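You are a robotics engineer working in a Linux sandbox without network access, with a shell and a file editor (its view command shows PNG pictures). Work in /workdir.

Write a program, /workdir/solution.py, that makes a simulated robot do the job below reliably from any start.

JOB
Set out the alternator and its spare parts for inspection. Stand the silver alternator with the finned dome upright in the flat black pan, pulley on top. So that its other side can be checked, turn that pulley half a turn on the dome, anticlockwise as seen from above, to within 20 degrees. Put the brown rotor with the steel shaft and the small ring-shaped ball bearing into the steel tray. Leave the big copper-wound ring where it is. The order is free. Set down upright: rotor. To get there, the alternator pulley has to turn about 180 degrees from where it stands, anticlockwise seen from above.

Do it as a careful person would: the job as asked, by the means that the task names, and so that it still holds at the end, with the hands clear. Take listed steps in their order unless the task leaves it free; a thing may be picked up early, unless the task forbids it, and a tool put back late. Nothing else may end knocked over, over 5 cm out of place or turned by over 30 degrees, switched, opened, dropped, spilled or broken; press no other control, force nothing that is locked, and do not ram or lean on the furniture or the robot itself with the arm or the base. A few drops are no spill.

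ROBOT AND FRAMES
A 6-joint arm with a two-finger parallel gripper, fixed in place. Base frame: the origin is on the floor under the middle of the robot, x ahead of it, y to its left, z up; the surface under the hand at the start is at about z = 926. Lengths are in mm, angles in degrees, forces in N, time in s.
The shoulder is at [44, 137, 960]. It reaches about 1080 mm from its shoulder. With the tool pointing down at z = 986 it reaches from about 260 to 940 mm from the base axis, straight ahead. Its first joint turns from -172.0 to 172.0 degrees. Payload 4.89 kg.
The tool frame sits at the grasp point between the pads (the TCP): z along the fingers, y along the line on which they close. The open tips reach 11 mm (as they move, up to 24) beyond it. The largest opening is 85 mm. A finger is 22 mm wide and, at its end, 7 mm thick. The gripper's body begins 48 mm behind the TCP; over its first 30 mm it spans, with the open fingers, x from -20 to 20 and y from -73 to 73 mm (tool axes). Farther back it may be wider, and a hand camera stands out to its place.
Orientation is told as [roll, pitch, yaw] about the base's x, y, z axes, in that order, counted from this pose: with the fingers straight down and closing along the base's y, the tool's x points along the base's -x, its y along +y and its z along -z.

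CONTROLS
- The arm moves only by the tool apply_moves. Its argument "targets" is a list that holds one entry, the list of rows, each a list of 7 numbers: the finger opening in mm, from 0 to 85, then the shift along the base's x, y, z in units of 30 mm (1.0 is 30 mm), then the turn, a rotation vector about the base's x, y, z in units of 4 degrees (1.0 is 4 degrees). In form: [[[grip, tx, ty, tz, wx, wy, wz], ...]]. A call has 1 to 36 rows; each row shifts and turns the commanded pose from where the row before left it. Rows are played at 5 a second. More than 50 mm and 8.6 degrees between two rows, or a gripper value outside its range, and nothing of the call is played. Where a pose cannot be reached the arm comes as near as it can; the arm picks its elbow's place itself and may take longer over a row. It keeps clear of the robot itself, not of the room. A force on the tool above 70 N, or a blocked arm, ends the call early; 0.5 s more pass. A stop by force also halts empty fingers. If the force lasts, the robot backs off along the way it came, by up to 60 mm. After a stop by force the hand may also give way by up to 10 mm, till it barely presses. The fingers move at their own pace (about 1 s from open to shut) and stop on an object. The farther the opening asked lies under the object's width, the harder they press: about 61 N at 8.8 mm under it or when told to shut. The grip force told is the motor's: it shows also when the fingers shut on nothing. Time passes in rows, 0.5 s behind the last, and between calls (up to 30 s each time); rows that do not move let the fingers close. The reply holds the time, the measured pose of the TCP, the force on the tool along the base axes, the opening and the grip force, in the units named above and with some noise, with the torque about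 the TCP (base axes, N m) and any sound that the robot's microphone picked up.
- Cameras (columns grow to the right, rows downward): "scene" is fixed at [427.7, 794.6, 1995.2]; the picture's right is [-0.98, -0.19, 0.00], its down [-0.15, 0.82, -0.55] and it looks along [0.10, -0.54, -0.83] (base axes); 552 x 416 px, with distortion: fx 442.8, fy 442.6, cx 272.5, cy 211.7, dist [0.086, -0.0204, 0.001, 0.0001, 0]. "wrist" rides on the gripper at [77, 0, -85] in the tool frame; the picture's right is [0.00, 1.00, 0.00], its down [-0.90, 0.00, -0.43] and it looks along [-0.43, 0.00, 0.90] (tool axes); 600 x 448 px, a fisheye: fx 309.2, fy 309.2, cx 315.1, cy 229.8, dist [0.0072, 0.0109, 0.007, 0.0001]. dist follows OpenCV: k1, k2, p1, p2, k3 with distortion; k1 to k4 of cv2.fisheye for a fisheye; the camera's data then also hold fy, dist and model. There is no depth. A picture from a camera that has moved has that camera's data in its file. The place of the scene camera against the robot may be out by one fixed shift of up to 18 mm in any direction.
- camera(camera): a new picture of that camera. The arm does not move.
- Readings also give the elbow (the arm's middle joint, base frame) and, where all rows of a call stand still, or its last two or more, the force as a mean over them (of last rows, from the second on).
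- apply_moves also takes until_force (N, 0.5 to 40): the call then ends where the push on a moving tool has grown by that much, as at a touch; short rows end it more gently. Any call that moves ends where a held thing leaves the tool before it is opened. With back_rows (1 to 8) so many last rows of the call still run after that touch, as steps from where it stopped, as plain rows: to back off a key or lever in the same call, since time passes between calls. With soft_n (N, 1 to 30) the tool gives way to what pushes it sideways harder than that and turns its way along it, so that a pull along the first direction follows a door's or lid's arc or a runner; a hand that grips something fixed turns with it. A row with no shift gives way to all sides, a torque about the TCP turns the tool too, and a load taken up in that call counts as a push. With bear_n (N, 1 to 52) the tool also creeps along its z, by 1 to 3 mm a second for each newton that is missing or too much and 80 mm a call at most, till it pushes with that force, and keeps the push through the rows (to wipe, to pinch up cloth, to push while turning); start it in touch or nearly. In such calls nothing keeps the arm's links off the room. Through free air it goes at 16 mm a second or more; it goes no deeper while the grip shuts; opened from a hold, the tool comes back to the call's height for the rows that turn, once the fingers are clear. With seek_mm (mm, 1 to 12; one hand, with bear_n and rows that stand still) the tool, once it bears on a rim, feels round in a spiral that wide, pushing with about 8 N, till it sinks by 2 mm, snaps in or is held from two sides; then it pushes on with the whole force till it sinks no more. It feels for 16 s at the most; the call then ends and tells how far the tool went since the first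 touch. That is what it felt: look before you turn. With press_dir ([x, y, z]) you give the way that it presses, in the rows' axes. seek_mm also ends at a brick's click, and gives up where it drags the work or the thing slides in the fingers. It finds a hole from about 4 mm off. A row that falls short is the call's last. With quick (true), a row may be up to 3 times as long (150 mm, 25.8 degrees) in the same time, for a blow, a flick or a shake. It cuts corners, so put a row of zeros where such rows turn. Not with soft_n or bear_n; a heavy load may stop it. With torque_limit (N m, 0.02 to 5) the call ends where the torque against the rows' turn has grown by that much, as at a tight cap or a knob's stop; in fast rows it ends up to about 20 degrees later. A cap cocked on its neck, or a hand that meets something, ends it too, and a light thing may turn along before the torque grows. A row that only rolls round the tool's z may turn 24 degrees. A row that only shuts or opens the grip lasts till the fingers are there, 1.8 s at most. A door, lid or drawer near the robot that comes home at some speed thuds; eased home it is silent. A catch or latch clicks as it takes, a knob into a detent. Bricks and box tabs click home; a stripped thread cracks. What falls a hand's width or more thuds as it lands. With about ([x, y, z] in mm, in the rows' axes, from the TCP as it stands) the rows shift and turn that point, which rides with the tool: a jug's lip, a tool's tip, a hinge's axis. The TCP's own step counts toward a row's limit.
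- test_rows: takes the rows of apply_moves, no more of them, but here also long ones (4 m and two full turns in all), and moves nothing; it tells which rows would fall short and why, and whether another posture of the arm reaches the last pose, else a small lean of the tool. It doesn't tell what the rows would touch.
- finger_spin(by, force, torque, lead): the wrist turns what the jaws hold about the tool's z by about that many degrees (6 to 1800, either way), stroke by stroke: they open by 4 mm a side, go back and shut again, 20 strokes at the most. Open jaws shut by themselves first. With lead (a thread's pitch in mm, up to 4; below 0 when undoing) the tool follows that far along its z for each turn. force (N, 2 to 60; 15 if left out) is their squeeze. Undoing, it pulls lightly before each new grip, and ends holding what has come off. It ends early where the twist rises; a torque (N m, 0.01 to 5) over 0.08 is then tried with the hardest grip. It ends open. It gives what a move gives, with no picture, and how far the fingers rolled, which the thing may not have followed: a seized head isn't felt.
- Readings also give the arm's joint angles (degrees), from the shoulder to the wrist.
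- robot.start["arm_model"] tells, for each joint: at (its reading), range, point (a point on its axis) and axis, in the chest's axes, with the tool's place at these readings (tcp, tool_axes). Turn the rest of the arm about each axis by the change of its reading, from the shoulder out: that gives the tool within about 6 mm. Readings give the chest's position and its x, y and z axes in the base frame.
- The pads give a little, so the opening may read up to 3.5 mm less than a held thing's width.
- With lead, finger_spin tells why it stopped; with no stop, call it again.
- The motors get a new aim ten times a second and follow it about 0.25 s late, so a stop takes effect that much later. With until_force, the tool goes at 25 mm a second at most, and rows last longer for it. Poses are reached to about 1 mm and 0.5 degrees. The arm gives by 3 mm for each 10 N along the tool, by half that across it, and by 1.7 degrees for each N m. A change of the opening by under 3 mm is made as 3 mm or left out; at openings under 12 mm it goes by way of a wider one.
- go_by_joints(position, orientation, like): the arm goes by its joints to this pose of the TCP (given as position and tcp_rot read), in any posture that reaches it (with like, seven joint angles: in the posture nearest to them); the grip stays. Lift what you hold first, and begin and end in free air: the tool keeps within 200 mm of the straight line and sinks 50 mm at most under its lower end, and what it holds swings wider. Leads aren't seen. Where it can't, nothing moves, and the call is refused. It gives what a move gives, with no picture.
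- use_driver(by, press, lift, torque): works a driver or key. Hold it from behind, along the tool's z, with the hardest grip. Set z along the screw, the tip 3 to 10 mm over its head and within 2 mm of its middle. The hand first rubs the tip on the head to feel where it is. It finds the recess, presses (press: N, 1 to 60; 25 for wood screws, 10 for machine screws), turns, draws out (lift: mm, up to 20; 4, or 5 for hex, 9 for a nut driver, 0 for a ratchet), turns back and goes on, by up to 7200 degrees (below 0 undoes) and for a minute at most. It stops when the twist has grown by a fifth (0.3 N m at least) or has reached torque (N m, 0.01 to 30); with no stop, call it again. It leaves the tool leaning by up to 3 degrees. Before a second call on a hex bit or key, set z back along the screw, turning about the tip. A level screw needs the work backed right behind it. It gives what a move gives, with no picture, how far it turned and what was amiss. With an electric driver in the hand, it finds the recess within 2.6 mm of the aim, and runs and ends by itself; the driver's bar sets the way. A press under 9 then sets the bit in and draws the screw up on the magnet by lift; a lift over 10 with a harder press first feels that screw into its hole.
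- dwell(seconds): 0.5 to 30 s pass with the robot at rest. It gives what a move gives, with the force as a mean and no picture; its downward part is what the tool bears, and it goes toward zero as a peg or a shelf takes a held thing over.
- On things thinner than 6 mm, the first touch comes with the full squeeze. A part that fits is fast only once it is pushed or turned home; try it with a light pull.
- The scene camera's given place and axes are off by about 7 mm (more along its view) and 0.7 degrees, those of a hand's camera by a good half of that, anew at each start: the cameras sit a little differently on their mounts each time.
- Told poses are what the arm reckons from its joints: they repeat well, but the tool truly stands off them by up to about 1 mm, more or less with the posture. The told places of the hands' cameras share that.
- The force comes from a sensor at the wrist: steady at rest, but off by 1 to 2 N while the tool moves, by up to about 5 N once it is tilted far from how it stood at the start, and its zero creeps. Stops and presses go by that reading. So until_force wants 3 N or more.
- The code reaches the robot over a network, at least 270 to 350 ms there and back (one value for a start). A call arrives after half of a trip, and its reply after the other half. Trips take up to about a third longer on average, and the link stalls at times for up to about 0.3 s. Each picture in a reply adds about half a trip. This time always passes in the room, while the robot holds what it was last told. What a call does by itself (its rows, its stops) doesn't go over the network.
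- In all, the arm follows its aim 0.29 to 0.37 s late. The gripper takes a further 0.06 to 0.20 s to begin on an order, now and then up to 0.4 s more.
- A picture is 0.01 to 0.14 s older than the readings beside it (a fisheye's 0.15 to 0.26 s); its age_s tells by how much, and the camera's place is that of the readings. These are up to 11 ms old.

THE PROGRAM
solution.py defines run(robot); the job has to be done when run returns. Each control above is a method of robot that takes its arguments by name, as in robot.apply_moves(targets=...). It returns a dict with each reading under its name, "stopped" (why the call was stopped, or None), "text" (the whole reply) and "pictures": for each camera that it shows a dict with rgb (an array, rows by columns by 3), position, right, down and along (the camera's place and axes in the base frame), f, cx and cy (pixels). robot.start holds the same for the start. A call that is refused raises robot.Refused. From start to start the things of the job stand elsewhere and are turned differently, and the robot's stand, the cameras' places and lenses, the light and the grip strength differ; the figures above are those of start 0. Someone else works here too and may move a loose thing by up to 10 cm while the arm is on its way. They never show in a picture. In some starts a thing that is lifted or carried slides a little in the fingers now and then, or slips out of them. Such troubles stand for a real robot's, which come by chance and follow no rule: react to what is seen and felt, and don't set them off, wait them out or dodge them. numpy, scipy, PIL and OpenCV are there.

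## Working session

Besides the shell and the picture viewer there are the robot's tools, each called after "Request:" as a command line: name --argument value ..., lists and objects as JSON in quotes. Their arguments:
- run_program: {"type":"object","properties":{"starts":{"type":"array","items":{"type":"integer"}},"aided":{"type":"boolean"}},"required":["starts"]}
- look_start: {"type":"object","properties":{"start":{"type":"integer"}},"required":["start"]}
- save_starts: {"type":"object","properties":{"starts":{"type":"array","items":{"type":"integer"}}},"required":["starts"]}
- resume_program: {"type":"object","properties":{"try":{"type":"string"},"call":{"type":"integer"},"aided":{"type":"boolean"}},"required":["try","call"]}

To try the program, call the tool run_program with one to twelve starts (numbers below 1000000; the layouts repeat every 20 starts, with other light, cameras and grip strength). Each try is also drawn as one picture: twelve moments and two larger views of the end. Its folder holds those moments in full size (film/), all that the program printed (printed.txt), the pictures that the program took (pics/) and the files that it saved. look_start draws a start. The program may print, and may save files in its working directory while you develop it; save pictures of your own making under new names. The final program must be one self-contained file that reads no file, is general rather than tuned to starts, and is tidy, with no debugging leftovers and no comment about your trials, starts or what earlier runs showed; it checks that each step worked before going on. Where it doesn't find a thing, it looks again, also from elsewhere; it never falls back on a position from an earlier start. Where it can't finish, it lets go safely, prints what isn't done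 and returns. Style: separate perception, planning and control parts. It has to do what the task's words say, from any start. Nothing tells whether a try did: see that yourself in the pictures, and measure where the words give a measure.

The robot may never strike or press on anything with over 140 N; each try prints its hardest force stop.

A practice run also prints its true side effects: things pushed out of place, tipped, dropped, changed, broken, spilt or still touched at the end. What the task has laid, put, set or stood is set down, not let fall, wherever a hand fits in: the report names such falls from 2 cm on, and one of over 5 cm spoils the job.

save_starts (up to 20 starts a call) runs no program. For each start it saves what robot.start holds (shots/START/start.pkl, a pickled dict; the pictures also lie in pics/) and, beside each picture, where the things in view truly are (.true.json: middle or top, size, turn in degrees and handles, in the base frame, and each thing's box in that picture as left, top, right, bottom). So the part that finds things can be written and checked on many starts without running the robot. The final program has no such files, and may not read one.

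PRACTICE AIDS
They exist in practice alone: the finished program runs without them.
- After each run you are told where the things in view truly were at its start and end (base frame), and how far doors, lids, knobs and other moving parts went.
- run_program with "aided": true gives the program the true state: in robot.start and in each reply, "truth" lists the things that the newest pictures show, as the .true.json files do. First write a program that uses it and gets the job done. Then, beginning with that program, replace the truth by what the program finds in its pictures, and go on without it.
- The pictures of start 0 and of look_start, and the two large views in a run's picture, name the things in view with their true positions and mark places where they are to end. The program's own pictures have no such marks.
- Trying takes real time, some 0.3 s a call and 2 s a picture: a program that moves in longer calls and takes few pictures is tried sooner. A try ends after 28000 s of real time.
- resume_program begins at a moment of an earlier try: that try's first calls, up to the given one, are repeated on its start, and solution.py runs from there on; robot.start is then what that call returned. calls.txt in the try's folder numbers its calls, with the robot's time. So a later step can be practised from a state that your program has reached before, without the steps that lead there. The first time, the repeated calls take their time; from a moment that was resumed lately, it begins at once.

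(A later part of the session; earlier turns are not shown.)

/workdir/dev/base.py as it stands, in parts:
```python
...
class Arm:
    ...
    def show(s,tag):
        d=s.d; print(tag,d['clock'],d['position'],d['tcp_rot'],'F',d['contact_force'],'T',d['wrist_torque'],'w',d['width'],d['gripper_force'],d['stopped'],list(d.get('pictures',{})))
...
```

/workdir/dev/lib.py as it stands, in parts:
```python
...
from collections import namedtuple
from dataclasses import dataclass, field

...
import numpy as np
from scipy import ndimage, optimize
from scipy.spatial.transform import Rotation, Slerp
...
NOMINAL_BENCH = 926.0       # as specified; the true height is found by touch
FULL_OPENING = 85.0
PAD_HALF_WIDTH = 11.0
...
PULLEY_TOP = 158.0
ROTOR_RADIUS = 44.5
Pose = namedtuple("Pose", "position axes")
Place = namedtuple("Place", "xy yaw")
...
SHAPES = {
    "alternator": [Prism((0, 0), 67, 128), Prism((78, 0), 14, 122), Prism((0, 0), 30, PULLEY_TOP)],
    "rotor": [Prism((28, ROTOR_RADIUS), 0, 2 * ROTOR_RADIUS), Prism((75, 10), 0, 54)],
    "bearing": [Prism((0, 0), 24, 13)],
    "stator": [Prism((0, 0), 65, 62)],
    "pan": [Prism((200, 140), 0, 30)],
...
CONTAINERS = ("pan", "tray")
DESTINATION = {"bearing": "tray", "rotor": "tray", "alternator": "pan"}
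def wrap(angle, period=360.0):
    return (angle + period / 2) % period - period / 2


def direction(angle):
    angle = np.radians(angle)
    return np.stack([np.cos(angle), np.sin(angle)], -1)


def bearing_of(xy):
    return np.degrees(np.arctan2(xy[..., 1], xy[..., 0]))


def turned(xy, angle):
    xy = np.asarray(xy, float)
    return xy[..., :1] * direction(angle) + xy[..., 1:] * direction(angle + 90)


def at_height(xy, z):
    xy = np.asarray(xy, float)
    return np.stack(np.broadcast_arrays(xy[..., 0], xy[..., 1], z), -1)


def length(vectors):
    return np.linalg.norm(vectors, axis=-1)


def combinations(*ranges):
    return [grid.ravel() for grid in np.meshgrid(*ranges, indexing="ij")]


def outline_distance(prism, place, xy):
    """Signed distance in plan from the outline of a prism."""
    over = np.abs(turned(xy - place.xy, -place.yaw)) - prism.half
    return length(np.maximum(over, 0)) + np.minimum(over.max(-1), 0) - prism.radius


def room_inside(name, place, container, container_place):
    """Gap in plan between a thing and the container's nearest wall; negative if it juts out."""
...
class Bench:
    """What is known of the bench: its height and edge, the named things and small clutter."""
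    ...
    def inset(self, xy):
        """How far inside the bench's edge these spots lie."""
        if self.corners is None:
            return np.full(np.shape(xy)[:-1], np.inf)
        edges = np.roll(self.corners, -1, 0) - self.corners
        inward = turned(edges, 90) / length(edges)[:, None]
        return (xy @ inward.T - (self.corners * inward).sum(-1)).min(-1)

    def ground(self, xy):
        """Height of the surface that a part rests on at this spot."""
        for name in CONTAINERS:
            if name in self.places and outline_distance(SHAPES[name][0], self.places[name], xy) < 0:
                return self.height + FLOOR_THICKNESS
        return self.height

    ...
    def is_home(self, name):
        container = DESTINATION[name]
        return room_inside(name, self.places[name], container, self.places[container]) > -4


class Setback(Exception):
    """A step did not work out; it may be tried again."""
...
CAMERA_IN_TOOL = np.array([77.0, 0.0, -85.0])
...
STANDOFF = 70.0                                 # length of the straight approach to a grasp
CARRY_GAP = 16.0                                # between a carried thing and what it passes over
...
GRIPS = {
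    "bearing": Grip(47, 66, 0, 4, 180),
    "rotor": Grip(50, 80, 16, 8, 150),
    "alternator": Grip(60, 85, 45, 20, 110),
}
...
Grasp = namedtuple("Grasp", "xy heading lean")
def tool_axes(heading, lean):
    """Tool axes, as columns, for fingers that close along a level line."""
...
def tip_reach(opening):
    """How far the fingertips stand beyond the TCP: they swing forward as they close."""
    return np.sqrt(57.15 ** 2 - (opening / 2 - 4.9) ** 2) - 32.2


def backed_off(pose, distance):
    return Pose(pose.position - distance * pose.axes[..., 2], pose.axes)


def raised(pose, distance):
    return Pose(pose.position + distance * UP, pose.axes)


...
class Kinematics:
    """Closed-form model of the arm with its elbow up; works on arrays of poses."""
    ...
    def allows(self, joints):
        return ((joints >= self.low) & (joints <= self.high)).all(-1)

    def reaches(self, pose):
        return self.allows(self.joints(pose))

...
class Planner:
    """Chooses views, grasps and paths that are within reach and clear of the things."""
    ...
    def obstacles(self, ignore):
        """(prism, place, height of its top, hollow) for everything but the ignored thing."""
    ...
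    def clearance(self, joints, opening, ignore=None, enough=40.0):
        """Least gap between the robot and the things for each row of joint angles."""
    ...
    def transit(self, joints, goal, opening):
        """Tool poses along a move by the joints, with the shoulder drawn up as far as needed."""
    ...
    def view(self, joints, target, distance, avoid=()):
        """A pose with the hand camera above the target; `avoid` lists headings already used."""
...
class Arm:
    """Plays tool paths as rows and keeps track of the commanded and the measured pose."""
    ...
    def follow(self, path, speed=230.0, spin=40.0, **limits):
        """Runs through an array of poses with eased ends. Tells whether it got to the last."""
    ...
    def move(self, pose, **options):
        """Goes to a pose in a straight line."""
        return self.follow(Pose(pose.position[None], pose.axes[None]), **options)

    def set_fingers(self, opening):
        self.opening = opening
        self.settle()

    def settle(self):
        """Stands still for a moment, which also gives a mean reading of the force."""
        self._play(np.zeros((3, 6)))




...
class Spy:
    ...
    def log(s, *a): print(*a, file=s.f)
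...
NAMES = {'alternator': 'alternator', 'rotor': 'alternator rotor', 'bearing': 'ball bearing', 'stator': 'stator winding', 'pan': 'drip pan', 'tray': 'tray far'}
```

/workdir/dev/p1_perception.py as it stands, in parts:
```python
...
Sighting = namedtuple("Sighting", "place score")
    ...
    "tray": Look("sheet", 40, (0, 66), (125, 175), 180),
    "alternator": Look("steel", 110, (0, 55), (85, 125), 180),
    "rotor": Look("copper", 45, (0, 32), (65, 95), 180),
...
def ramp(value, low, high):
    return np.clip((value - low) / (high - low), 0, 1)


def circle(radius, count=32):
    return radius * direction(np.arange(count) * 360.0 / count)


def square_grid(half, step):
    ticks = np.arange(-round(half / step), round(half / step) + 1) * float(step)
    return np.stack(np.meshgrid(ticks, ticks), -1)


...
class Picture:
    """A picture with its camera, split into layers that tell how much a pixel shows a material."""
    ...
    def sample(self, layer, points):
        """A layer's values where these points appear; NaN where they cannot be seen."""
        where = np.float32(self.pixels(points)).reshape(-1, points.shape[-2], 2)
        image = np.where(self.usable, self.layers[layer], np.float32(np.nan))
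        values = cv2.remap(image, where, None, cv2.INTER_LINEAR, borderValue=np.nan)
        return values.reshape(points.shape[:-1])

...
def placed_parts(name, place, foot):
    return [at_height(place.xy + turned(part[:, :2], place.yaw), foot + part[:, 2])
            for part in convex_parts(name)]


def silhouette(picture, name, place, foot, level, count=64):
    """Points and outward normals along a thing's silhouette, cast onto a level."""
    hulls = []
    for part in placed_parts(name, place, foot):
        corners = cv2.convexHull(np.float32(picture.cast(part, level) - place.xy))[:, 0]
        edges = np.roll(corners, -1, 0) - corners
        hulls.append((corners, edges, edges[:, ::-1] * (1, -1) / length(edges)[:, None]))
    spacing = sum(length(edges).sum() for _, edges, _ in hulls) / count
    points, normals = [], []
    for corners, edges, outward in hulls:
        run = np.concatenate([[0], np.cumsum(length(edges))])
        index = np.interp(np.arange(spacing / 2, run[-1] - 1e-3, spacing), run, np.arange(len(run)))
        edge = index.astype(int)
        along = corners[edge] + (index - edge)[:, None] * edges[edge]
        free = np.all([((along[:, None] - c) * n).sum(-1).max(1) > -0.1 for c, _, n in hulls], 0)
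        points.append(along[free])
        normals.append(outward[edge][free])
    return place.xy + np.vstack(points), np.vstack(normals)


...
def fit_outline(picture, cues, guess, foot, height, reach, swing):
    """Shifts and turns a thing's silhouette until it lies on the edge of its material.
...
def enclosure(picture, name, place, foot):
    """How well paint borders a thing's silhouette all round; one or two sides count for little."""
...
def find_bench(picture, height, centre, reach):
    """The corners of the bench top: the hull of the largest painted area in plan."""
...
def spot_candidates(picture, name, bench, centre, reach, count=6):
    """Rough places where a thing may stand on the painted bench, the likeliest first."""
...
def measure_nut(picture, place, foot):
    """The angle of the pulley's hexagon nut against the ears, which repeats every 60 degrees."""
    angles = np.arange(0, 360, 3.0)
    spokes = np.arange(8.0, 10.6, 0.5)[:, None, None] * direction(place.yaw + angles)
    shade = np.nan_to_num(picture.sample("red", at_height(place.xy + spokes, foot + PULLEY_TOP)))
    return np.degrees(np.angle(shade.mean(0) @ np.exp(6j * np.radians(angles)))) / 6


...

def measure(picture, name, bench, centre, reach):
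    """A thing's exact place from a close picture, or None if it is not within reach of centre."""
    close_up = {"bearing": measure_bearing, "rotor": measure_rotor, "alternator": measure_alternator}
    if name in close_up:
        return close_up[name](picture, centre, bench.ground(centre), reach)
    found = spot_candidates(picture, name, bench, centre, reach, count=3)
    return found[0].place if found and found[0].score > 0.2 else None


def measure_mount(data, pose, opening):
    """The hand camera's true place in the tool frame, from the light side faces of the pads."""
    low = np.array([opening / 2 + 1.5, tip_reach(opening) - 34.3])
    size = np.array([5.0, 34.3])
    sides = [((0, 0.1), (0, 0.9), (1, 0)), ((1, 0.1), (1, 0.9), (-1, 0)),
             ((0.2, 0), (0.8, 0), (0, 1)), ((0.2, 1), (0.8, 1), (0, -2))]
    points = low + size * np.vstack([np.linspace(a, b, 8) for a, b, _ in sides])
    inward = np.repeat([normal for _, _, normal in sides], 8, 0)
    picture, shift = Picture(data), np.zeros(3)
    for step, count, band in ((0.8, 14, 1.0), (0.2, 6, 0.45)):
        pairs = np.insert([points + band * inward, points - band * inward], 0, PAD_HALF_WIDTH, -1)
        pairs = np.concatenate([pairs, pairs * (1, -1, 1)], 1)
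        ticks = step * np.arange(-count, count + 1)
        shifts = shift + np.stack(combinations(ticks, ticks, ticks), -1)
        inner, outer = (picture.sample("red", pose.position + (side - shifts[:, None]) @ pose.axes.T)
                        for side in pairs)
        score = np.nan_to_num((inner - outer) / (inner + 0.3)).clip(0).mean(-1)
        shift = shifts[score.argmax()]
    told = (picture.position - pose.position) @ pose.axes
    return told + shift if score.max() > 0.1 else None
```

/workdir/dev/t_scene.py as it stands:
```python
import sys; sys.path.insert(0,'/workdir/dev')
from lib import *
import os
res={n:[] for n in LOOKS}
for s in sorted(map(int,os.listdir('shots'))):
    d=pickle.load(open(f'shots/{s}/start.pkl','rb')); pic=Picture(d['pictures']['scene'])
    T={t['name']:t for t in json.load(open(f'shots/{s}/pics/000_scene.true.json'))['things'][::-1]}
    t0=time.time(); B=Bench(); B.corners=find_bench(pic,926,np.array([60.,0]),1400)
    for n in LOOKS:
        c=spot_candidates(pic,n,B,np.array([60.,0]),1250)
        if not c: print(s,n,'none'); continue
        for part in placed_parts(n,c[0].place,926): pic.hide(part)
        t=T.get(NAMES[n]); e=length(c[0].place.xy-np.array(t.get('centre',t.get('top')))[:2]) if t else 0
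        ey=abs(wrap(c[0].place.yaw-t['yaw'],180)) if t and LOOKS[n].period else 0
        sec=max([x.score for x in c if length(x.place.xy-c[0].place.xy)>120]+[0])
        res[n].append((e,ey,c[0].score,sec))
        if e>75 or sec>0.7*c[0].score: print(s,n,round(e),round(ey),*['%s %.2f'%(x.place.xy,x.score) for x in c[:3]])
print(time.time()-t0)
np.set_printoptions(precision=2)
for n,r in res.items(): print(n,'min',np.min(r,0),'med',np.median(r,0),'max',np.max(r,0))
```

```bash
cd /workdir
cat >> dev/p2_planning.py <<'E'
    def grasp_pose(self, name, grasp, foot):
        """The tool's pose for a grasp of a thing whose foot is at the given height."""
        lean = np.radians(np.abs(grasp.lean)) + 1e-6
        tip = tip_reach(GRIPS[name].width)
        corner_below = tip * np.cos(lean) + PAD_HALF_WIDTH * np.sin(lean)
        corner_ahead = tip * np.sin(lean) - PAD_HALF_WIDTH * np.cos(lean)
        if name == "rotor":         # by the drum's two faces, above the shaft
            ahead, height = 0.0, ROTOR_RADIUS + 35
        elif name == "alternator":  # by the pulley, with the fingertips just off the dome
            ahead, height = np.maximum(corner_ahead - 2, 0), 129.5 + corner_below
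        else:                       # by the middle of the pads' strip that is low enough
            back = -6 * np.tan(lean)
            front = np.minimum(6 / np.tan(lean), back + 2 * PAD_HALF_WIDTH / np.cos(lean))
            ahead, height = corner_ahead + (back + front) / 2, 2 + corner_below
        xy = grasp.xy - np.asarray(np.sign(grasp.lean) * ahead)[..., None] * direction(grasp.heading)
        return Pose(at_height(xy, foot + height), tool_axes(grasp.heading, grasp.lean))

    def access_cost(self, name, pose):
        """Grows as grasp poses get cramped; infinite if they or their approach are impossible."""
        stages = [self.kinematics.joints(backed_off(pose, back)) for back in (0, 25, STANDOFF)]
        usable = np.all([self.kinematics.allows(joints) for joints in stages], 0)
        gap = np.zeros(len(usable))
        gap[usable] = np.min([self.clearance(joints[usable], GRIPS[name].opening, name, 16.0)
                              for joints in stages], 0)
        elbow = stages[0][:, 2]
        cost = (16 - gap) ** 2 / 5 + 0.5 * np.maximum(25 - elbow, 0) + np.maximum(elbow - 130, 0)
        return np.where(gap > 1.5, cost, np.inf)

    def picks(self, name, joints):
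        """Ways to take hold of a thing, with their costs."""
        place = self.bench.places[name]
        leans = np.arange(-60, 61, 3)
        if name == "rotor":
            side, skew, lean = combinations((-90, 90), np.arange(-20, 21, 5), leans)
            heading = place.yaw + side + skew
        else:
            heading, lean = combinations(np.arange(-180, 180, 5), leans)
            skew = 0
        pose = self.grasp_pose(name, Grasp(place.xy, heading, lean), self.bench.foot(name))
        roll = self.kinematics.joints(pose)[:, 5]
        cost = self.access_cost(name, pose) + np.maximum(lean, -1.5 * lean) + 2 * np.abs(skew)
        return Grasp(place.xy, heading, lean), cost + 0.02 * abs(roll - joints[5])

    def drop(self, name, pick):
        """The best way to set a held thing down in its container, and its cost."""
        container = DESTINATION[name]
        box, half = self.bench.places[container], SHAPES[container][0].half
        along, across, heading = combinations(np.linspace(-0.7, 0.7, 21) * half[0],
                                              np.linspace(-0.55, 0.55, 11) * half[1],
                                              box.yaw + np.arange(0, 360, 10))
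        xy = box.xy + turned(np.stack([along, across], -1), box.yaw)
        place = Place(xy, heading + 90)
        room = room_inside(name, place, container, box)
        cost = 0.06 * np.hypot(along, across)
        if name == "alternator":    # the body swivels under the pulley, so the ears may point anywhere
            room = np.minimum(half[0] - abs(along), half[1] - abs(across)) - 92
        elif name == "bearing":     # at one end, which leaves the middle to the rotor
            cost = 0.2 * abs(abs(along) - 70)
        if container == "tray":
            drum, ring = (place if part == name else self.bench.places.get(part)
                          for part in ("rotor", "bearing"))
            if drum and ring:
                room = np.minimum(room, outline_distance(SHAPES["rotor"][0], drum, ring.xy) - 24)
        pose = self.grasp_pose(name, Grasp(xy, heading, pick.lean), self.bench.ground(box.xy))
        joints = self.kinematics.joints(pose)
        start = self.kinematics.joints(self.grasp_pose(name, pick, self.bench.height))
        turn = (joints[:, 0] - start[0]) - (joints[:, 5] - start[5])
        cost = cost + np.maximum(22 - room, 0) ** 2 / 8 + 0.05 * abs(turn)
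        usable = np.flatnonzero((room > 6) & self.kinematics.allows(joints)
                                & self.kinematics.reaches(raised(pose, 40 + CARRY_GAP)))
        usable = usable[np.argsort(cost[usable])][:1500]
        cost = cost[usable] + self.access_cost(name, Pose(pose.position[usable], pose.axes[usable]))
        if not np.isfinite(cost).any():
            return None, np.inf
        best = usable[cost.argmin()]
        return Grasp(xy[best], heading[best], pick.lean), cost.min()

    def transfer(self, name, joints):
        """The best grasp that serves both to lift a thing and to set it down, and its cost."""
        picks, costs = self.picks(name, joints)
        best, least = None, np.inf
        while costs.min() + 3 < least:
            index = costs.argmin()
            pick = Grasp(picks.xy, picks.heading[index], picks.lean[index])
            total = costs[index] + self.drop(name, pick)[1]
            if total < least:
                best, least = pick, total
            costs[(picks.lean == pick.lean) & (abs(wrap(picks.heading - pick.heading)) <= 90)] = np.inf
        return best, least

    def tray_order(self, joints):
        """The bearing and the rotor, in the order in which they hinder each other least."""
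        def cost(order):
            trial = Planner(self.kinematics, replace(self.bench, places=dict(self.bench.places)))
            total = 0.0
            for name in order:
                pick, effort = trial.transfer(name, joints)
                if pick is None:
                    return np.inf
                drop = trial.drop(name, pick)[0]
                trial.bench.places[name] = Place(drop.xy, drop.heading + 90)
                total += effort
            return total

        first, second = ["bearing", "rotor"], ["rotor", "bearing"]
        return first if cost(first) <= cost(second) + 8 else second

    def routes(self, name, start, end):
        """Ways across the bench with the height of what lies under them, low and short first."""
        sweep = max(length(np.array(p.half)) + p.radius for p in SHAPES[name]) + 18
        share = np.linspace(0, 1, 41)
        bow, peak = combinations(np.arange(-280, 281, 40), (0.6, 1, 1.7))
        aside = bow[:, None] * np.sin(np.pi * share ** peak[:, None])
        ways = (start + share[:, None] * (end - start)
                + aside[..., None] * direction(bearing_of(end - start) + 90))
        tops = np.full(aside.shape, self.bench.height)
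        for prism, place, top, hollow in self.obstacles(name):
            distance = outline_distance(prism, place, ways)
            tops = np.where((abs(distance) if hollow else distance) < sweep, np.maximum(tops, top), tops)
        rim = self.bench.height + SHAPES[DESTINATION[name]][0].height
        cost = (length(np.diff(ways, axis=1)).sum(1) + 10 * np.maximum(tops.max(1), rim + 4)
                + 10 * np.maximum(80 - self.bench.inset(ways).min(1), 0))
        return [(ways[i], tops[i], max(tops[i].max(), rim)) for i in np.argsort(cost)]

    def carry(self, name, pick, drop):
        """Tool poses that take a held thing, level and low, to just above where it is set down."""
        ends = [self.kinematics.joints(self.grasp_pose(name, grasp, self.bench.height))
                for grasp in (pick, drop)]
        change = ends[1] - ends[0]
        turn = change[0] - change[5]
        turn += wrap(drop.heading - pick.heading - turn)
        routes = self.routes(name, pick.xy, drop.xy)
        share = np.linspace(0, 1, len(routes[0][0]))
        timings = (share, ramp(share, 0.6, 1), ramp(share, 0, 0.4))
        for extra, (way, tops, highest), timing in product((0, 25, 60), routes, timings):
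            grasps = Grasp(way, pick.heading + timing * turn, pick.lean)
            cruise = highest + CARRY_GAP + extra
            feet = np.full(len(way), -np.inf)
            for foot in np.linspace(self.bench.height + 10, cruise, 15):
                feet[self.kinematics.reaches(self.grasp_pose(name, grasps, foot))] = foot
            if (feet < tops + 10).any():
                continue
            path = self.grasp_pose(name, grasps, feet)
            gaps = self.clearance(self.kinematics.joints(path), GRIPS[name].width, name)
            if gaps.min() >= min(12, gaps[0]):
                return path
        raise Setback(f"no clear way to carry the {name}")

    def pulley_stroke(self, angle, joints):
        """Grasps that, one after the other, turn the pulley by the angle or a good part of it."""
        place, foot = self.bench.places["alternator"], self.bench.foot("alternator")
        heading = np.sign(angle) * np.arange(0, 720, 5.0)
        options = []
        for lean in range(-45, 46, 5):
            pose = self.grasp_pose("alternator", Grasp(place.xy, heading, lean), foot + 2)
            cost, roll = self.access_cost("alternator", pose), self.kinematics.joints(pose)[:, 5]
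            for strokes, first in product(range(1, 7), range(len(heading) // 2)):
                span = slice(first, first + int(np.ceil(abs(angle) / strokes / 5)) + 1)
                if abs(np.diff(roll[span])).max() < 90:
                    total = (cost[span].max() + abs(lean) + 10 * strokes
                             + 0.02 * abs(roll[first] - joints[5]))
                    options.append((total, heading[first], lean, angle / strokes))
        total, first, lean, stroke = min(options)
        if not np.isfinite(total):
            raise Setback("the pulley is out of reach")
        return Grasp(place.xy, first + np.linspace(0, stroke, 37), lean)


E
sed -i 's/from dataclasses import dataclass, field/from dataclasses import dataclass, field, replace\nfrom itertools import product/; s/from scipy import ndimage, optimize/from scipy import ndimage/' dev/p0_common.py
python3 - <<'E'
s=open('/workdir/dev/p1_perception.py').read()
old=s[s.index('def measure(picture'):s.index('def measure_mount')]
new='''def measure(picture, name, bench, guess, reach):
    """A thing's exact place from a close picture, or None if it is not near the guess."""
    close_up = {"bearing": measure_bearing, "rotor": measure_rotor, "alternator": measure_alternator}
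    if name in close_up:
        foot = bench.ground(guess.xy)
        place = close_up[name](picture, guess.xy, foot, reach)
        if place and bench.ground(place.xy) != foot:
            place = close_up[name](picture, place.xy, bench.ground(place.xy), 15)
        return place
    if name in CONTAINERS:
        place, _ = fit_outline(picture, [(name, "unpainted")], guess, bench.height,
                               LOOKS[name].height, reach, 45)
        return place if enclosure(picture, name, place, bench.height) > 0.4 else None
    found = spot_candidates(picture, name, bench, guess.xy, reach, count=2)
    return found[0].place if found and found[0].score > 0.25 else None


def find_clutter(picture, bench, centre, reach):
    """Spots on the bench that something small and dark stands on; hide the named things first."""
    grid = centre + square_grid(reach, 3)
    plane = at_height(grid, bench.height + 20)
    dark = np.uint8(picture.sample("dark", plane) * picture.sample("unpainted", plane) > 0.5)
    dark = cv2.morphologyEx(dark, cv2.MORPH_OPEN, np.ones((3, 3), np.uint8))
    spots = grid[::3, ::3][dark[::3, ::3] > 0]
    return spots[(length(spots - centre) < reach) & (bench.inset(spots) > 25)]


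def find_bare_spots(picture, bench, centre, reach):
    """Spots with nothing but paint for a hand's breadth around them."""
    grid = centre + square_grid(reach, 5)
    paint = picture.sample("paint", at_height(grid, bench.height))
    bare = ndimage.binary_closing(paint > 0.6)
    spots = grid[5 * ndimage.distance_transform_edt(bare) > 55]
    return spots[bench.inset(spots) > 110]


'''
open('/workdir/dev/p1_perception.py','w').write(s.replace(old,new))
E
cat > dev/p4_job.py <<'E'
# ======================================================================================
# The job
# ======================================================================================

PULLEY_TURN = 180.0
PULLEY_TOLERANCE = 6.0
MOVED_REACH = 150.0         # how far from its last known place a thing is looked for
ATTEMPTS = 7
# For each thing: the height that the camera aims at, and from how far.
VIEWS = {"stator": (30, 400), "pan": (30, 430), "tray": (40, 330),
         "alternator": (PULLEY_TOP, 210), "rotor": (45, 280), "bearing": (13, 260)}


class Job:
    def __init__(self, robot):
        self.robot = robot
        self.arm = Arm(robot)
        self.bench = Bench()
        self.kinematics = Kinematics(robot.start)
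        self.planner = Planner(self.kinematics, self.bench)
        self.mounts = []            # measured places of the hand camera in the tool frame
        self.leads = {name: [] for name in LOOKS}
        self.held = None
        self.nut_at_start = None
        self.pulley_turn = 0.0

    # ---------------------------------------------------------------- moving about

    def travel(self, pose):
        for _ in range(2):
            if self.arm.follow(self.planner.transit(self.arm.joints, pose, FULL_OPENING)):
                return
            if self.arm.stopped:
                break
        raise Setback(f"the arm did not get there ({self.arm.stopped or 'it fell short'})")

    def withdraw(self, opening=FULL_OPENING):
        """Lets go, backs away along the fingers and opens them fully."""
        self.arm.set_fingers(opening)
        self.held = None
        self.arm.move(backed_off(self.arm.pose, STANDOFF), speed=100)
        self.arm.opening = FULL_OPENING

    # ---------------------------------------------------------------- looking

    def photograph(self):
        """A picture of the hand camera, from its measured mount and with the gripper left out."""
        data = self.robot.camera(camera="wrist")["pictures"]["wrist"]
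        pose, width = self.arm.pose, self.arm.width
        if len(self.mounts) < 3 and width > FULL_OPENING - 2:
            mount = measure_mount(data, pose, width)
            if mount is not None:
                self.mounts.append(mount)
        mount = np.median(self.mounts, 0) if self.mounts else CAMERA_IN_TOOL
        picture = Picture(data, pose.position + pose.axes @ mount - data["position"])
        for part in hand_parts(width):
            picture.hide(pose.position + part @ pose.axes.T, margin=3)
        return picture

    def look_at(self, xy, height, distance, avoid=()):
        target = at_height(xy, self.bench.height + height)
        self.travel(self.planner.view(self.arm.joints, target, distance, avoid))
        self.arm.settle()
        return self.photograph()

    def gather_leads(self, picture, names, centre, reach):
        """Notes where the named things may be, going by one picture."""
        for name in names:
            found = spot_candidates(picture, name, self.bench, centre, reach)
            self.leads[name] += [lead for lead in found if lead.score > 0.04]
            self.leads[name].sort(key=lambda lead: -lead.score)
            if found and found[0].score > 0.15:
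                for part in placed_parts(name, found[0].place, self.bench.height):
                    picture.hide(part)

    def study(self, picture, subject):
        """Updates the bench from a picture of the hand camera; tells if the subject was found."""
        bench, found = self.bench, False
        for name in (name for name in LOOKS if name in bench.places):
            known = bench.places[name]
            height, distance = VIEWS[name]
            middle = at_height(known.xy, bench.height + height)
            sight = middle - picture.position
            rim = middle + at_height(circle(LOOKS[name].ring[1]), 0.0)
            in_view = (length(sight) < min(distance + 200, -1.4 * sight[2])
                       and np.isfinite(picture.sample("red", rim)).all())
            place = measure(picture, name, bench, known, MOVED_REACH) if in_view or name == subject else None
            if place and (name == subject or name == "stator" or length(place.xy - known.xy) > 12):
                bench.places[name] = place
            if place and name == subject:
                found = True
                if name == "alternator" and length(sight[:2]) < -0.7 * sight[2]:
                    self.note_nut(measure_nut(picture, place, bench.foot(name)))
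            if name not in CONTAINERS:
                self.hide(picture, name)
        for name in CONTAINERS:
            self.hide(picture, name)
        below, reach = picture.position[:2], 0.7 * (picture.position[2] - bench.height)
        if subject:
            below = bench.places[subject].xy
        old = bench.clutter
        if len(old):
            unseen = np.isnan(picture.sample("red", at_height(old, bench.height + 20)))
            old = old[unseen | (length(old - below) >= reach)]
        bench.clutter = np.vstack([old, find_clutter(picture, bench, below, reach)])
        return found

    def hide(self, picture, name):
        if name in self.bench.places:
            for part in solid_parts(name, self.bench.places[name], self.bench.foot(name)):
                picture.hide(part, margin=5)

    def note_nut(self, angle):
        """Corrects the reckoned turn of the pulley by the measured angle of its nut."""
        if self.nut_at_start is None:
            self.nut_at_start = angle - self.pulley_turn
        self.pulley_turn += wrap(angle - self.nut_at_start - self.pulley_turn, 60)

    def inspect(self, name, avoid=()):
        """Looks at where a thing is thought to be; tells if it was found there."""
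        return self.study(self.look_at(self.bench.places[name].xy, *VIEWS[name], avoid), name)

    def follow_leads(self, name, least_score):
        known = self.bench.places.get(name)
        for _ in range(3):
            leads = self.leads[name]
            if not leads or leads[0].score < least_score:
                break
            self.bench.places[name] = place = leads[0].place
            self.leads[name] = [lead for lead in leads if length(lead.place.xy - place.xy) > 50]
            with suppress(Setback):
                if self.inspect(name):
                    return True
            del self.bench.places[name]
        if known:
            self.bench.places[name] = known
        return False

    def search(self, name):
        """Looks for a lost thing with both cameras, from all over the bench."""
        base = self.kinematics.base[:2]
        scene = Picture(self.robot.camera(camera="scene")["pictures"]["scene"])
        self.gather_leads(scene, LOOKS, base, 1250)
        last = self.bench.places[name].xy if name in self.bench.places else self.arm.pose.position[:2]
        spots = last + square_grid(1500, 250).reshape(-1, 2)
        spots = spots[(self.bench.inset(spots) > 0) & (abs(length(spots - base) - 720) < 420)]
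        for spot in spots[np.argsort(length(spots - last))][:16]:
            if self.follow_leads(name, 0.2):
                return
            with suppress(Setback):
                picture = self.look_at(spot, 0, 450)
                self.gather_leads(picture, [name], spot, 450)
                if name in DESTINATION:
                    self.hide(picture, "stator")
                    place = measure(picture, name, self.bench, Place(spot, 0.0), 300)
                    self.leads[name] = [Sighting(place, 1.0)] * bool(place) + self.leads[name]
        if not self.follow_leads(name, 0.0):
            raise Setback(f"the {name} was not found")

    def locate(self, name):
        """Measures a thing from straight above, searching for it if it has gone."""
        for _ in range(3):
            before = self.bench.places.get(name)
            if not (before and (self.inspect(name)
                                or self.inspect(name, [bearing_of(self.arm.pose.axes[:, 0])]))):
                self.search(name)
            if before and length(self.bench.places[name].xy - before.xy) < 50:
                return

    def feel_bench(self):
        """Finds the bench's height by touching a bare spot with the closed fingertips."""
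        bench, arm = self.bench, self.arm
        known = [place.xy for place in bench.places.values()] or [arm.pose.position[:2]]
        middle = bench.places["stator"].xy if "stator" in bench.places else np.median(known, 0)
        for centre in [middle] + known:
            with suppress(Setback):
                picture = self.look_at(centre, 0, 430)
                spots = find_bare_spots(picture, bench, centre, 350)
                self.gather_leads(picture, LOOKS, centre, 450)
                heading = bearing_of(arm.pose.axes[:, 0])
                spot, turn = combinations(np.arange(0, len(spots), 7), (0, -40, 40))
                above = Pose(at_height(spots[spot], bench.height + 60), tool_axes(heading + turn, 0))
                joints = self.kinematics.joints(above)
                usable = (self.kinematics.allows(joints) & self.kinematics.reaches(raised(above, 60))
                          & (self.planner.clearance(joints, 0) > 35))
                if not usable.any():
                    continue
                best = np.where(usable, length(joints - arm.joints), np.inf).argmin()
                above = Pose(above.position[best], above.axes[best])
                arm.opening = 0
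                self.travel(raised(above, 40))
                arm.move(raised(above, -65), speed=22, until_force=5)
                touched = arm.stopped
                arm.settle()
                height = arm.pose.position[2] - tip_reach(0)
                arm.move(raised(above, 60), speed=120)
                arm.opening = FULL_OPENING
                if touched and abs(height - NOMINAL_BENCH) < 25:
                    bench.height = height
                    return
        raise Setback("the bench top was not found")

    def survey(self):
        """Finds the bench and, roughly, the things on it."""
        base = self.kinematics.base[:2]
        scene = Picture(self.robot.start["pictures"]["scene"])
        self.bench.corners = find_bench(scene, self.bench.height, base, 1400)
        self.gather_leads(scene, LOOKS, base, 1250)
        self.bench.places = {name: leads[0].place for name, leads in self.leads.items() if leads}
        self.feel_bench()
        self.bench.places = {name: leads.pop(0).place for name, leads in self.leads.items() if leads}
        for name in ("stator", "bearing", "rotor", "alternator", "pan"):
            try:
                self.locate(name)
            except Setback as setback:
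                print(f"Survey: {setback}.")

    # ---------------------------------------------------------------- handling

    def take_hold(self, name, grasp, squeeze, above=0.0):
        """Closes the fingers on a thing after a last look at it. Returns the grasp as made."""
        arm, grip = self.arm, GRIPS[name]
        known, foot = self.bench.places[name], self.bench.foot(name) + above
        self.travel(backed_off(self.planner.grasp_pose(name, grasp, foot), STANDOFF))
        arm.settle()
        picture = self.photograph()
        self.hide(picture, "stator")
        seen = measure(picture, name, self.bench, known, 60)
        if grasp.lean > -12 or seen:
            if (not seen or length(seen.xy - known.xy) > 8
                    or name == "rotor" and abs(wrap(seen.yaw - known.yaw, 180)) > 8):
                raise Setback(f"the {name} is not where it was measured")
            if grasp.lean >= 0:
                grasp = grasp._replace(xy=(known.xy + seen.xy) / 2)
        arm.opening = grip.opening
        if not arm.move(self.planner.grasp_pose(name, grasp, foot), speed=25, until_force=10):
            self.withdraw(grip.opening)
            raise Setback(f"the fingers met something on the way to the {name}")
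        arm.set_fingers(max(grip.width - squeeze, 0))
        if not -4 < arm.width - grip.width < 8:
            width = arm.width
            self.withdraw(grip.opening)
            raise Setback(f"the fingers closed to {width:.0f} mm, which is not the {name}")
        return grasp

    def check_hold(self, name, unloaded):
        grip = GRIPS[name]
        load = unloaded[2] - self.arm.force[2]
        if self.arm.width < grip.width - 8 or grip.weight and load < 0.4 * grip.weight:
            raise Setback(f"the {name} does not hang freely in the fingers")

    def set_down(self):
        """Lowers the held thing until it stands and lets go of it."""
        arm, grip = self.arm, GRIPS[self.held]
        if arm.width > grip.width - 15:
            arm.move(raised(arm.aim, -(arm.aim.position[2] - self.bench.height)), speed=20,
                     until_force=grip.touch)
        self.withdraw(grip.opening)

    def put_away(self, name):
        """Takes a thing to its container and checks that it is in there."""
        arm, bench, planner, grip = self.arm, self.bench, self.planner, GRIPS[name]
        container = DESTINATION[name]
        self.locate(container)
        self.locate(name)
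        if bench.is_home(name):
            return
        grasp, _ = planner.transfer(name, arm.joints)
        if grasp is None:
            raise Setback(f"no grasp of the {name} is within reach")
        planner.carry(name, grasp, planner.drop(name, grasp)[0])
        unloaded = arm.force
        grasp = self.take_hold(name, grasp, squeeze=grip.width)
        self.held = name
        arm.move(raised(arm.aim, 10), speed=25)
        arm.settle()
        self.check_hold(name, unloaded)
        drop, _ = planner.drop(name, grasp)
        arrived = arm.follow(planner.carry(name, grasp, drop), speed=grip.speed, spin=grip.speed / 5)
        self.check_hold(name, unloaded)
        if not arrived:
            raise Setback(f"the {name} did not get to the {container}")
        self.photograph()
        self.set_down()
        bench.places[name] = Place(drop.xy, bench.places[name].yaw + drop.heading - grasp.heading)
        self.locate(name)
        if not bench.is_home(name):
            raise Setback(f"the {name} is not in the {container}")

    def turn_pulley(self):
        """Turns the pulley stroke by stroke, checking its nut against the ears after each."""
        bench = self.bench
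        if not bench.is_home("alternator"):
            raise Setback("the alternator is not in the pan")
        self.locate("alternator")
        for _ in range(8):
            rest = PULLEY_TURN - self.pulley_turn
            if abs(rest) < PULLEY_TOLERANCE:
                return
            before = bench.places["alternator"]
            stroke = self.planner.pulley_stroke(rest, self.arm.joints)
            grasp = self.take_hold("alternator", stroke._replace(heading=stroke.heading[0]), 7, above=2)
            path = self.planner.grasp_pose("alternator", stroke._replace(xy=grasp.xy),
                                           bench.foot("alternator") + 2)
            self.arm.follow(path, spin=30)
            halfway = stroke.heading.mean()
            reached = halfway + wrap(bearing_of(self.arm.pose.axes[:, 0]) - halfway)
            self.pulley_turn += reached - grasp.heading
            self.withdraw()
            self.locate("alternator")
        raise Setback("the pulley does not follow the fingers")

    def run(self):
        self.survey()
        steps = self.planner.tray_order(self.arm.joints) + ["alternator", "pulley"]
        for _ in range(3):
            for step in list(steps):
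                try:
                    self.turn_pulley() if step == "pulley" else self.put_away(step)
                    steps.remove(step)
                except Setback as setback:
                    print(f"{step}: {setback}.")
                    if self.held:
                        self.set_down()
        print("Not done:", steps, self.pulley_turn)


def run(robot):
    Job(robot).run()
E
sed -i 's/^from dataclasses/from contextlib import suppress\nfrom dataclasses/' dev/p0_common.py
python3 - <<'E'
s=open('/workdir/dev/p1_perception.py').read()
s=s.replace('''def silhouette(''','''def solid_parts(name, place, foot):
    """The placed parts of a thing, including what does not stand out from the bench."""
    parts = placed_parts(name, place, foot)
    if name == "tray":
        return [np.vstack([parts[0], at_height(parts[0][:, :2], foot)])]
    return parts


def hand_parts(opening):
    """Convex sets of points in the tool frame that cover what the camera sees of the gripper."""
    tip, pad = tip_reach(opening), opening / 2
    boxes = [((-12, 12), (pad - 0.5, pad + 9), (tip - 40, tip + 0.5)),
             ((-12, 12), (pad, pad + 13), (tip - 40, tip - 8)),
             ((-20, 20), (pad - 4, pad + 32), (tip - 60, tip - 36)),
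             ((-20, 20), (pad / 2, pad + 34), (-80, tip - 50)),
             ((-20, 24), (0, 45), (-80, -50))]
    boxes = [np.stack(combinations(*(np.linspace(*ends, 5) for ends in box)), -1) for box in boxes]
    return boxes + [box * (1, -1, 1) for box in boxes]


def silhouette(''',1)
open('/workdir/dev/p1_perception.py','w').write(s)
E
cat > dev/dbgrun.py <<'E'
def run(robot):
    spy = Spy(robot); job = Job(spy)
    import builtins
    globals()['print'] = lambda *a, **k: builtins.print(*a, **k) if 'file' in k else (builtins.print('PRINT', *a, file=spy.f), builtins.print(*a))
    def trace(obj, name, show):
        f = getattr(obj, name)
        def g(*a, **k):
            r = f(*a, **k); spy.log('   >>', name, show(a, r)); return r
        setattr(obj, name, g)
    def err(n):
        t = spy.T.get(NAMES[n]); p = job.bench.places[n]
        return (p.xy, round(float(p.yaw), 1)) + (('ERR', p.xy - np.array(t.get('centre', t.get('top')))[:2]) if t else ())
    trace(job, 'study', lambda a, r: (a[1], r, a[1] and err(a[1]), len(job.bench.clutter), round(float(job.pulley_turn), 1)))
    trace(job, 'feel_bench', lambda a, r: (job.bench.height, spy.T.get('alternator', {}).get('foot_top_z'), job.mounts))
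    trace(job, 'search', lambda a, r: a)
    trace(job.planner, 'transfer', lambda a, r: (a[0], r, pickle.dump((vars(job.bench) | dict(places={k: tuple(v) for k, v in job.bench.places.items()}), job.arm.joints), open('b%03d.pkl' % spy.n, 'wb'))))
    trace(job.planner, 'carry', lambda a, r: (a[2], r.position[[0, 10, 20, 30, -1], 2]))
    try: job.run()
    except Exception: spy.log(traceback.format_exc()); raise
E
dev/build.sh dev/lib.py dev/dbg.py; dev/build.sh solution.py dev/dbg.py dev/dbgrun.py
cat > dev/t_plan.py <<'E'
import sys; sys.path.insert(0,'/workdir/dev')
from lib import *
for s in range(20):
    d=pickle.load(open(f'shots/{s}/start.pkl','rb')); K=Kinematics(d); B=Bench(); P=Planner(K,B)
    T={t['name']:t for t in json.load(open(f'shots/{s}/pics/000_scene.true.json'))['things'][::-1]}
    pic=Picture(d['pictures']['scene']); B.height=T['alternator']['foot_top_z'][0]; B.corners=find_bench(pic,B.height,K.base[:2],1400)
    for n, m in NAMES.items():
        if m in T: t=T[m]; B.places[n] = Place(np.array(t.get('centre', t.get('top')))[:2], t['yaw'])
    if 'stator' not in B.places:
        a,b=(spot_candidates(pic,n,B,K.base[:2],1250)[0].place.xy for n in('stator','tray')); B.places['stator']=Place(a-b+B.places['tray'].xy,0)
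    q=np.delete(d['joint angles'],2); out=[]; t0=time.time()
    for n in P.tray_order(q)+['alternator']:
        g,c=P.transfer(n,q)
        if g is None: out+=[n,'NONE']; continue
        dr,c2=P.drop(n,g)
        try: path=P.carry(n,g,dr); h=path.position[[0,20],2]-P.grasp_pose(n,g,B.height).position[2]
        except Setback: h='NOCARRY'
        box=B.places[DESTINATION[n]]
        out+=['|',n[:3],'lean',g.lean,'c',round(c-c2),round(c2),turned(dr.xy-box.xy,-box.yaw).round(),h]
        B.places[n]=Place(dr.xy,dr.heading+90)
    st=P.pulley_stroke(180,q)
    print(s,*out,'| st',st.lean,np.ptp(st.heading),round(time.time()-t0,1))
E
python3 dev/t_plan.py
```

```text
0 | bea lean 0 c 0 1 [-67.   0.] [56. 56.] | rot lean 33 c 34 13 [25.  0.] [56. 56.] | alt lean 15 c 17 7 [-70.  15.] [46. 46.] | st -20 90.0 10.2
1 | bea lean 0 c 0 2 [-67.   0.] [56. 56.] | rot lean 15 c 20 4 [17. -0.] [33. 56.] | alt lean 27 c 30 1 [-0.  0.] [38.3 46. ] | st 0 180.0 6.3
2 | bea lean 0 c 1 2 [67. -0.] [56. 56.] | rot lean 9 c 12 2 [-8.  0.] [56. 56.] | alt lean 0 c 0 4 [56. 15.] [46. 46.] | st -5 90.0 4.5
3 | bea lean 6 c 7 1 [-67.   0.] [56. 56.] | rot lean 12 c 13 4 [17.  0.] [52.7 56. ] | alt lean 15 c 16 1 [0. 0.] [43.4 46. ] | st 0 180.0 4.5
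4 | bea lean 0 c 0 1 [-67.   0.] [56. 56.] | rot lean 30 c 37 2 [17. -0.] [19.9 56. ] | alt lean 39 c 41 1 [-0.  0.] [40.9 46. ] | st 0 180.0 6.5
5 | bea lean 0 c 0 2 [-67.   0.] [56. 56.] | rot lean 6 c 6 3 [8. 0.] [56. 56.] | alt lean 0 c 0 5 [84. 15.] [46. 46.] | st 0 180.0 3.0
6 | bea lean 0 c 0 2 [-67.   0.] [56. 56.] | rot lean 15 c 19 1 [ 8. -0.] [56. 56.] | alt lean 33 c 36 0 [0. 0.] [40.9 46. ] | st 0 180.0 3.2
7 | bea lean 9 c 11 4 [67.  9.] [56. 56.] | rot lean 12 c 14 1 [-17.  -0.] [56. 56.] | alt lean 18 c 20 0 [-0.  0.] [35.7 46. ] | st 0 180.0 3.3
8 | bea lean 0 c 0 1 [67.  0.] [56. 56.] | rot lean 9 c 10 7 [-8.  0.] [56. 56.] | alt lean 0 c 0 3 [-42. -15.] [46. 46.] | st 0 180.0 5.7
9 | bea lean 0 c 0 1 [-67.   0.] [56. 56.] | rot lean 24 c 30 1 [17. -0.] [39.6 56. ] | alt lean 27 c 29 0 [-0.  0.] [43.4 46. ] | st 0 180.0 6.6
10 | bea lean 0 c 1 2 [-67.  -0.] [56. 56.] | rot lean 0 c 1 1 [ 8. -0.] [56. 56.] | alt lean 51 c 55 0 [-0.  0.] [46. 46.] | st 0 180.0 3.9
11 | bea lean 0 c 0 2 [-67.   0.] [56. 56.] | rot lean 0 c 2 1 [8. 0.] [56. 56.] | alt lean 12 c 14 0 [0. 0.] [46. 46.] | st 0 180.0 2.9
12 | bea lean 0 c 0 4 [-67.  -0.] [78. 78.] | rot lean -3 c 5 1 [ 8. -0.] [56. 56.] | alt lean 51 c 56 0 [-0.  0.] [46. 46.] | st 0 180.0 4.0
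13 | bea lean 0 c 0 1 [-67.   0.] [56. 56.] | rot lean 0 c 0 4 [17. -0.] [56. 56.] | alt lean 15 c 16 0 [-0.  0.] [43.4 46. ] | st 0 180.0 7.2
14 | bea lean 48 c 64 2 [-59. -26.] NOCARRY | rot lean 0 c 1 1 [8. 0.] [56. 56.] | alt lean 30 c 35 0 [-0.  0.] [33.1 46. ] | st 0 180.0 2.4
15 | bea lean 21 c 26 3 [59.  0.] [56. 56.] | rot lean 9 c 11 6 [-17.   0.] [52.7 56. ] | alt lean 30 c 32 0 [0. 0.] [46. 46.] | st 0 180.0 2.2
16 | bea lean 12 c 14 4 [67.  9.] [52.7 56. ] | rot lean 9 c 14 2 [-17.   0.] [56. 56.] | alt lean 36 c 38 1 [0. 0.] [46. 46.] | st 0 180.0 4.0
17 | bea lean 6 c 7 1 [-67.   0.] [56. 56.] | rot lean 36 c 52 3 [17.  0.] [56. 56.] | alt lean 18 c 21 1 [-0.  0.] [25.4 46. ] | st 0 180.0 5.4
18 | bea lean 30 c 33 2 [67.  9.] [56. 56.] | rot lean 0 c 0 1 [-8. -0.] [56. 56.] | alt lean 39 c 43 0 [0. 0.] [46. 46.] | st 0 180.0 4.7
19 | bea lean 36 c 43 1 [ 67. -18.] [52.7 56. ] | rot lean 6 c 8 1 [-8. -0.] [56. 56.] | alt lean 39 c 44 1 [-0.  0.] [25.4 46. ] | st 0 180.0 3.8
```

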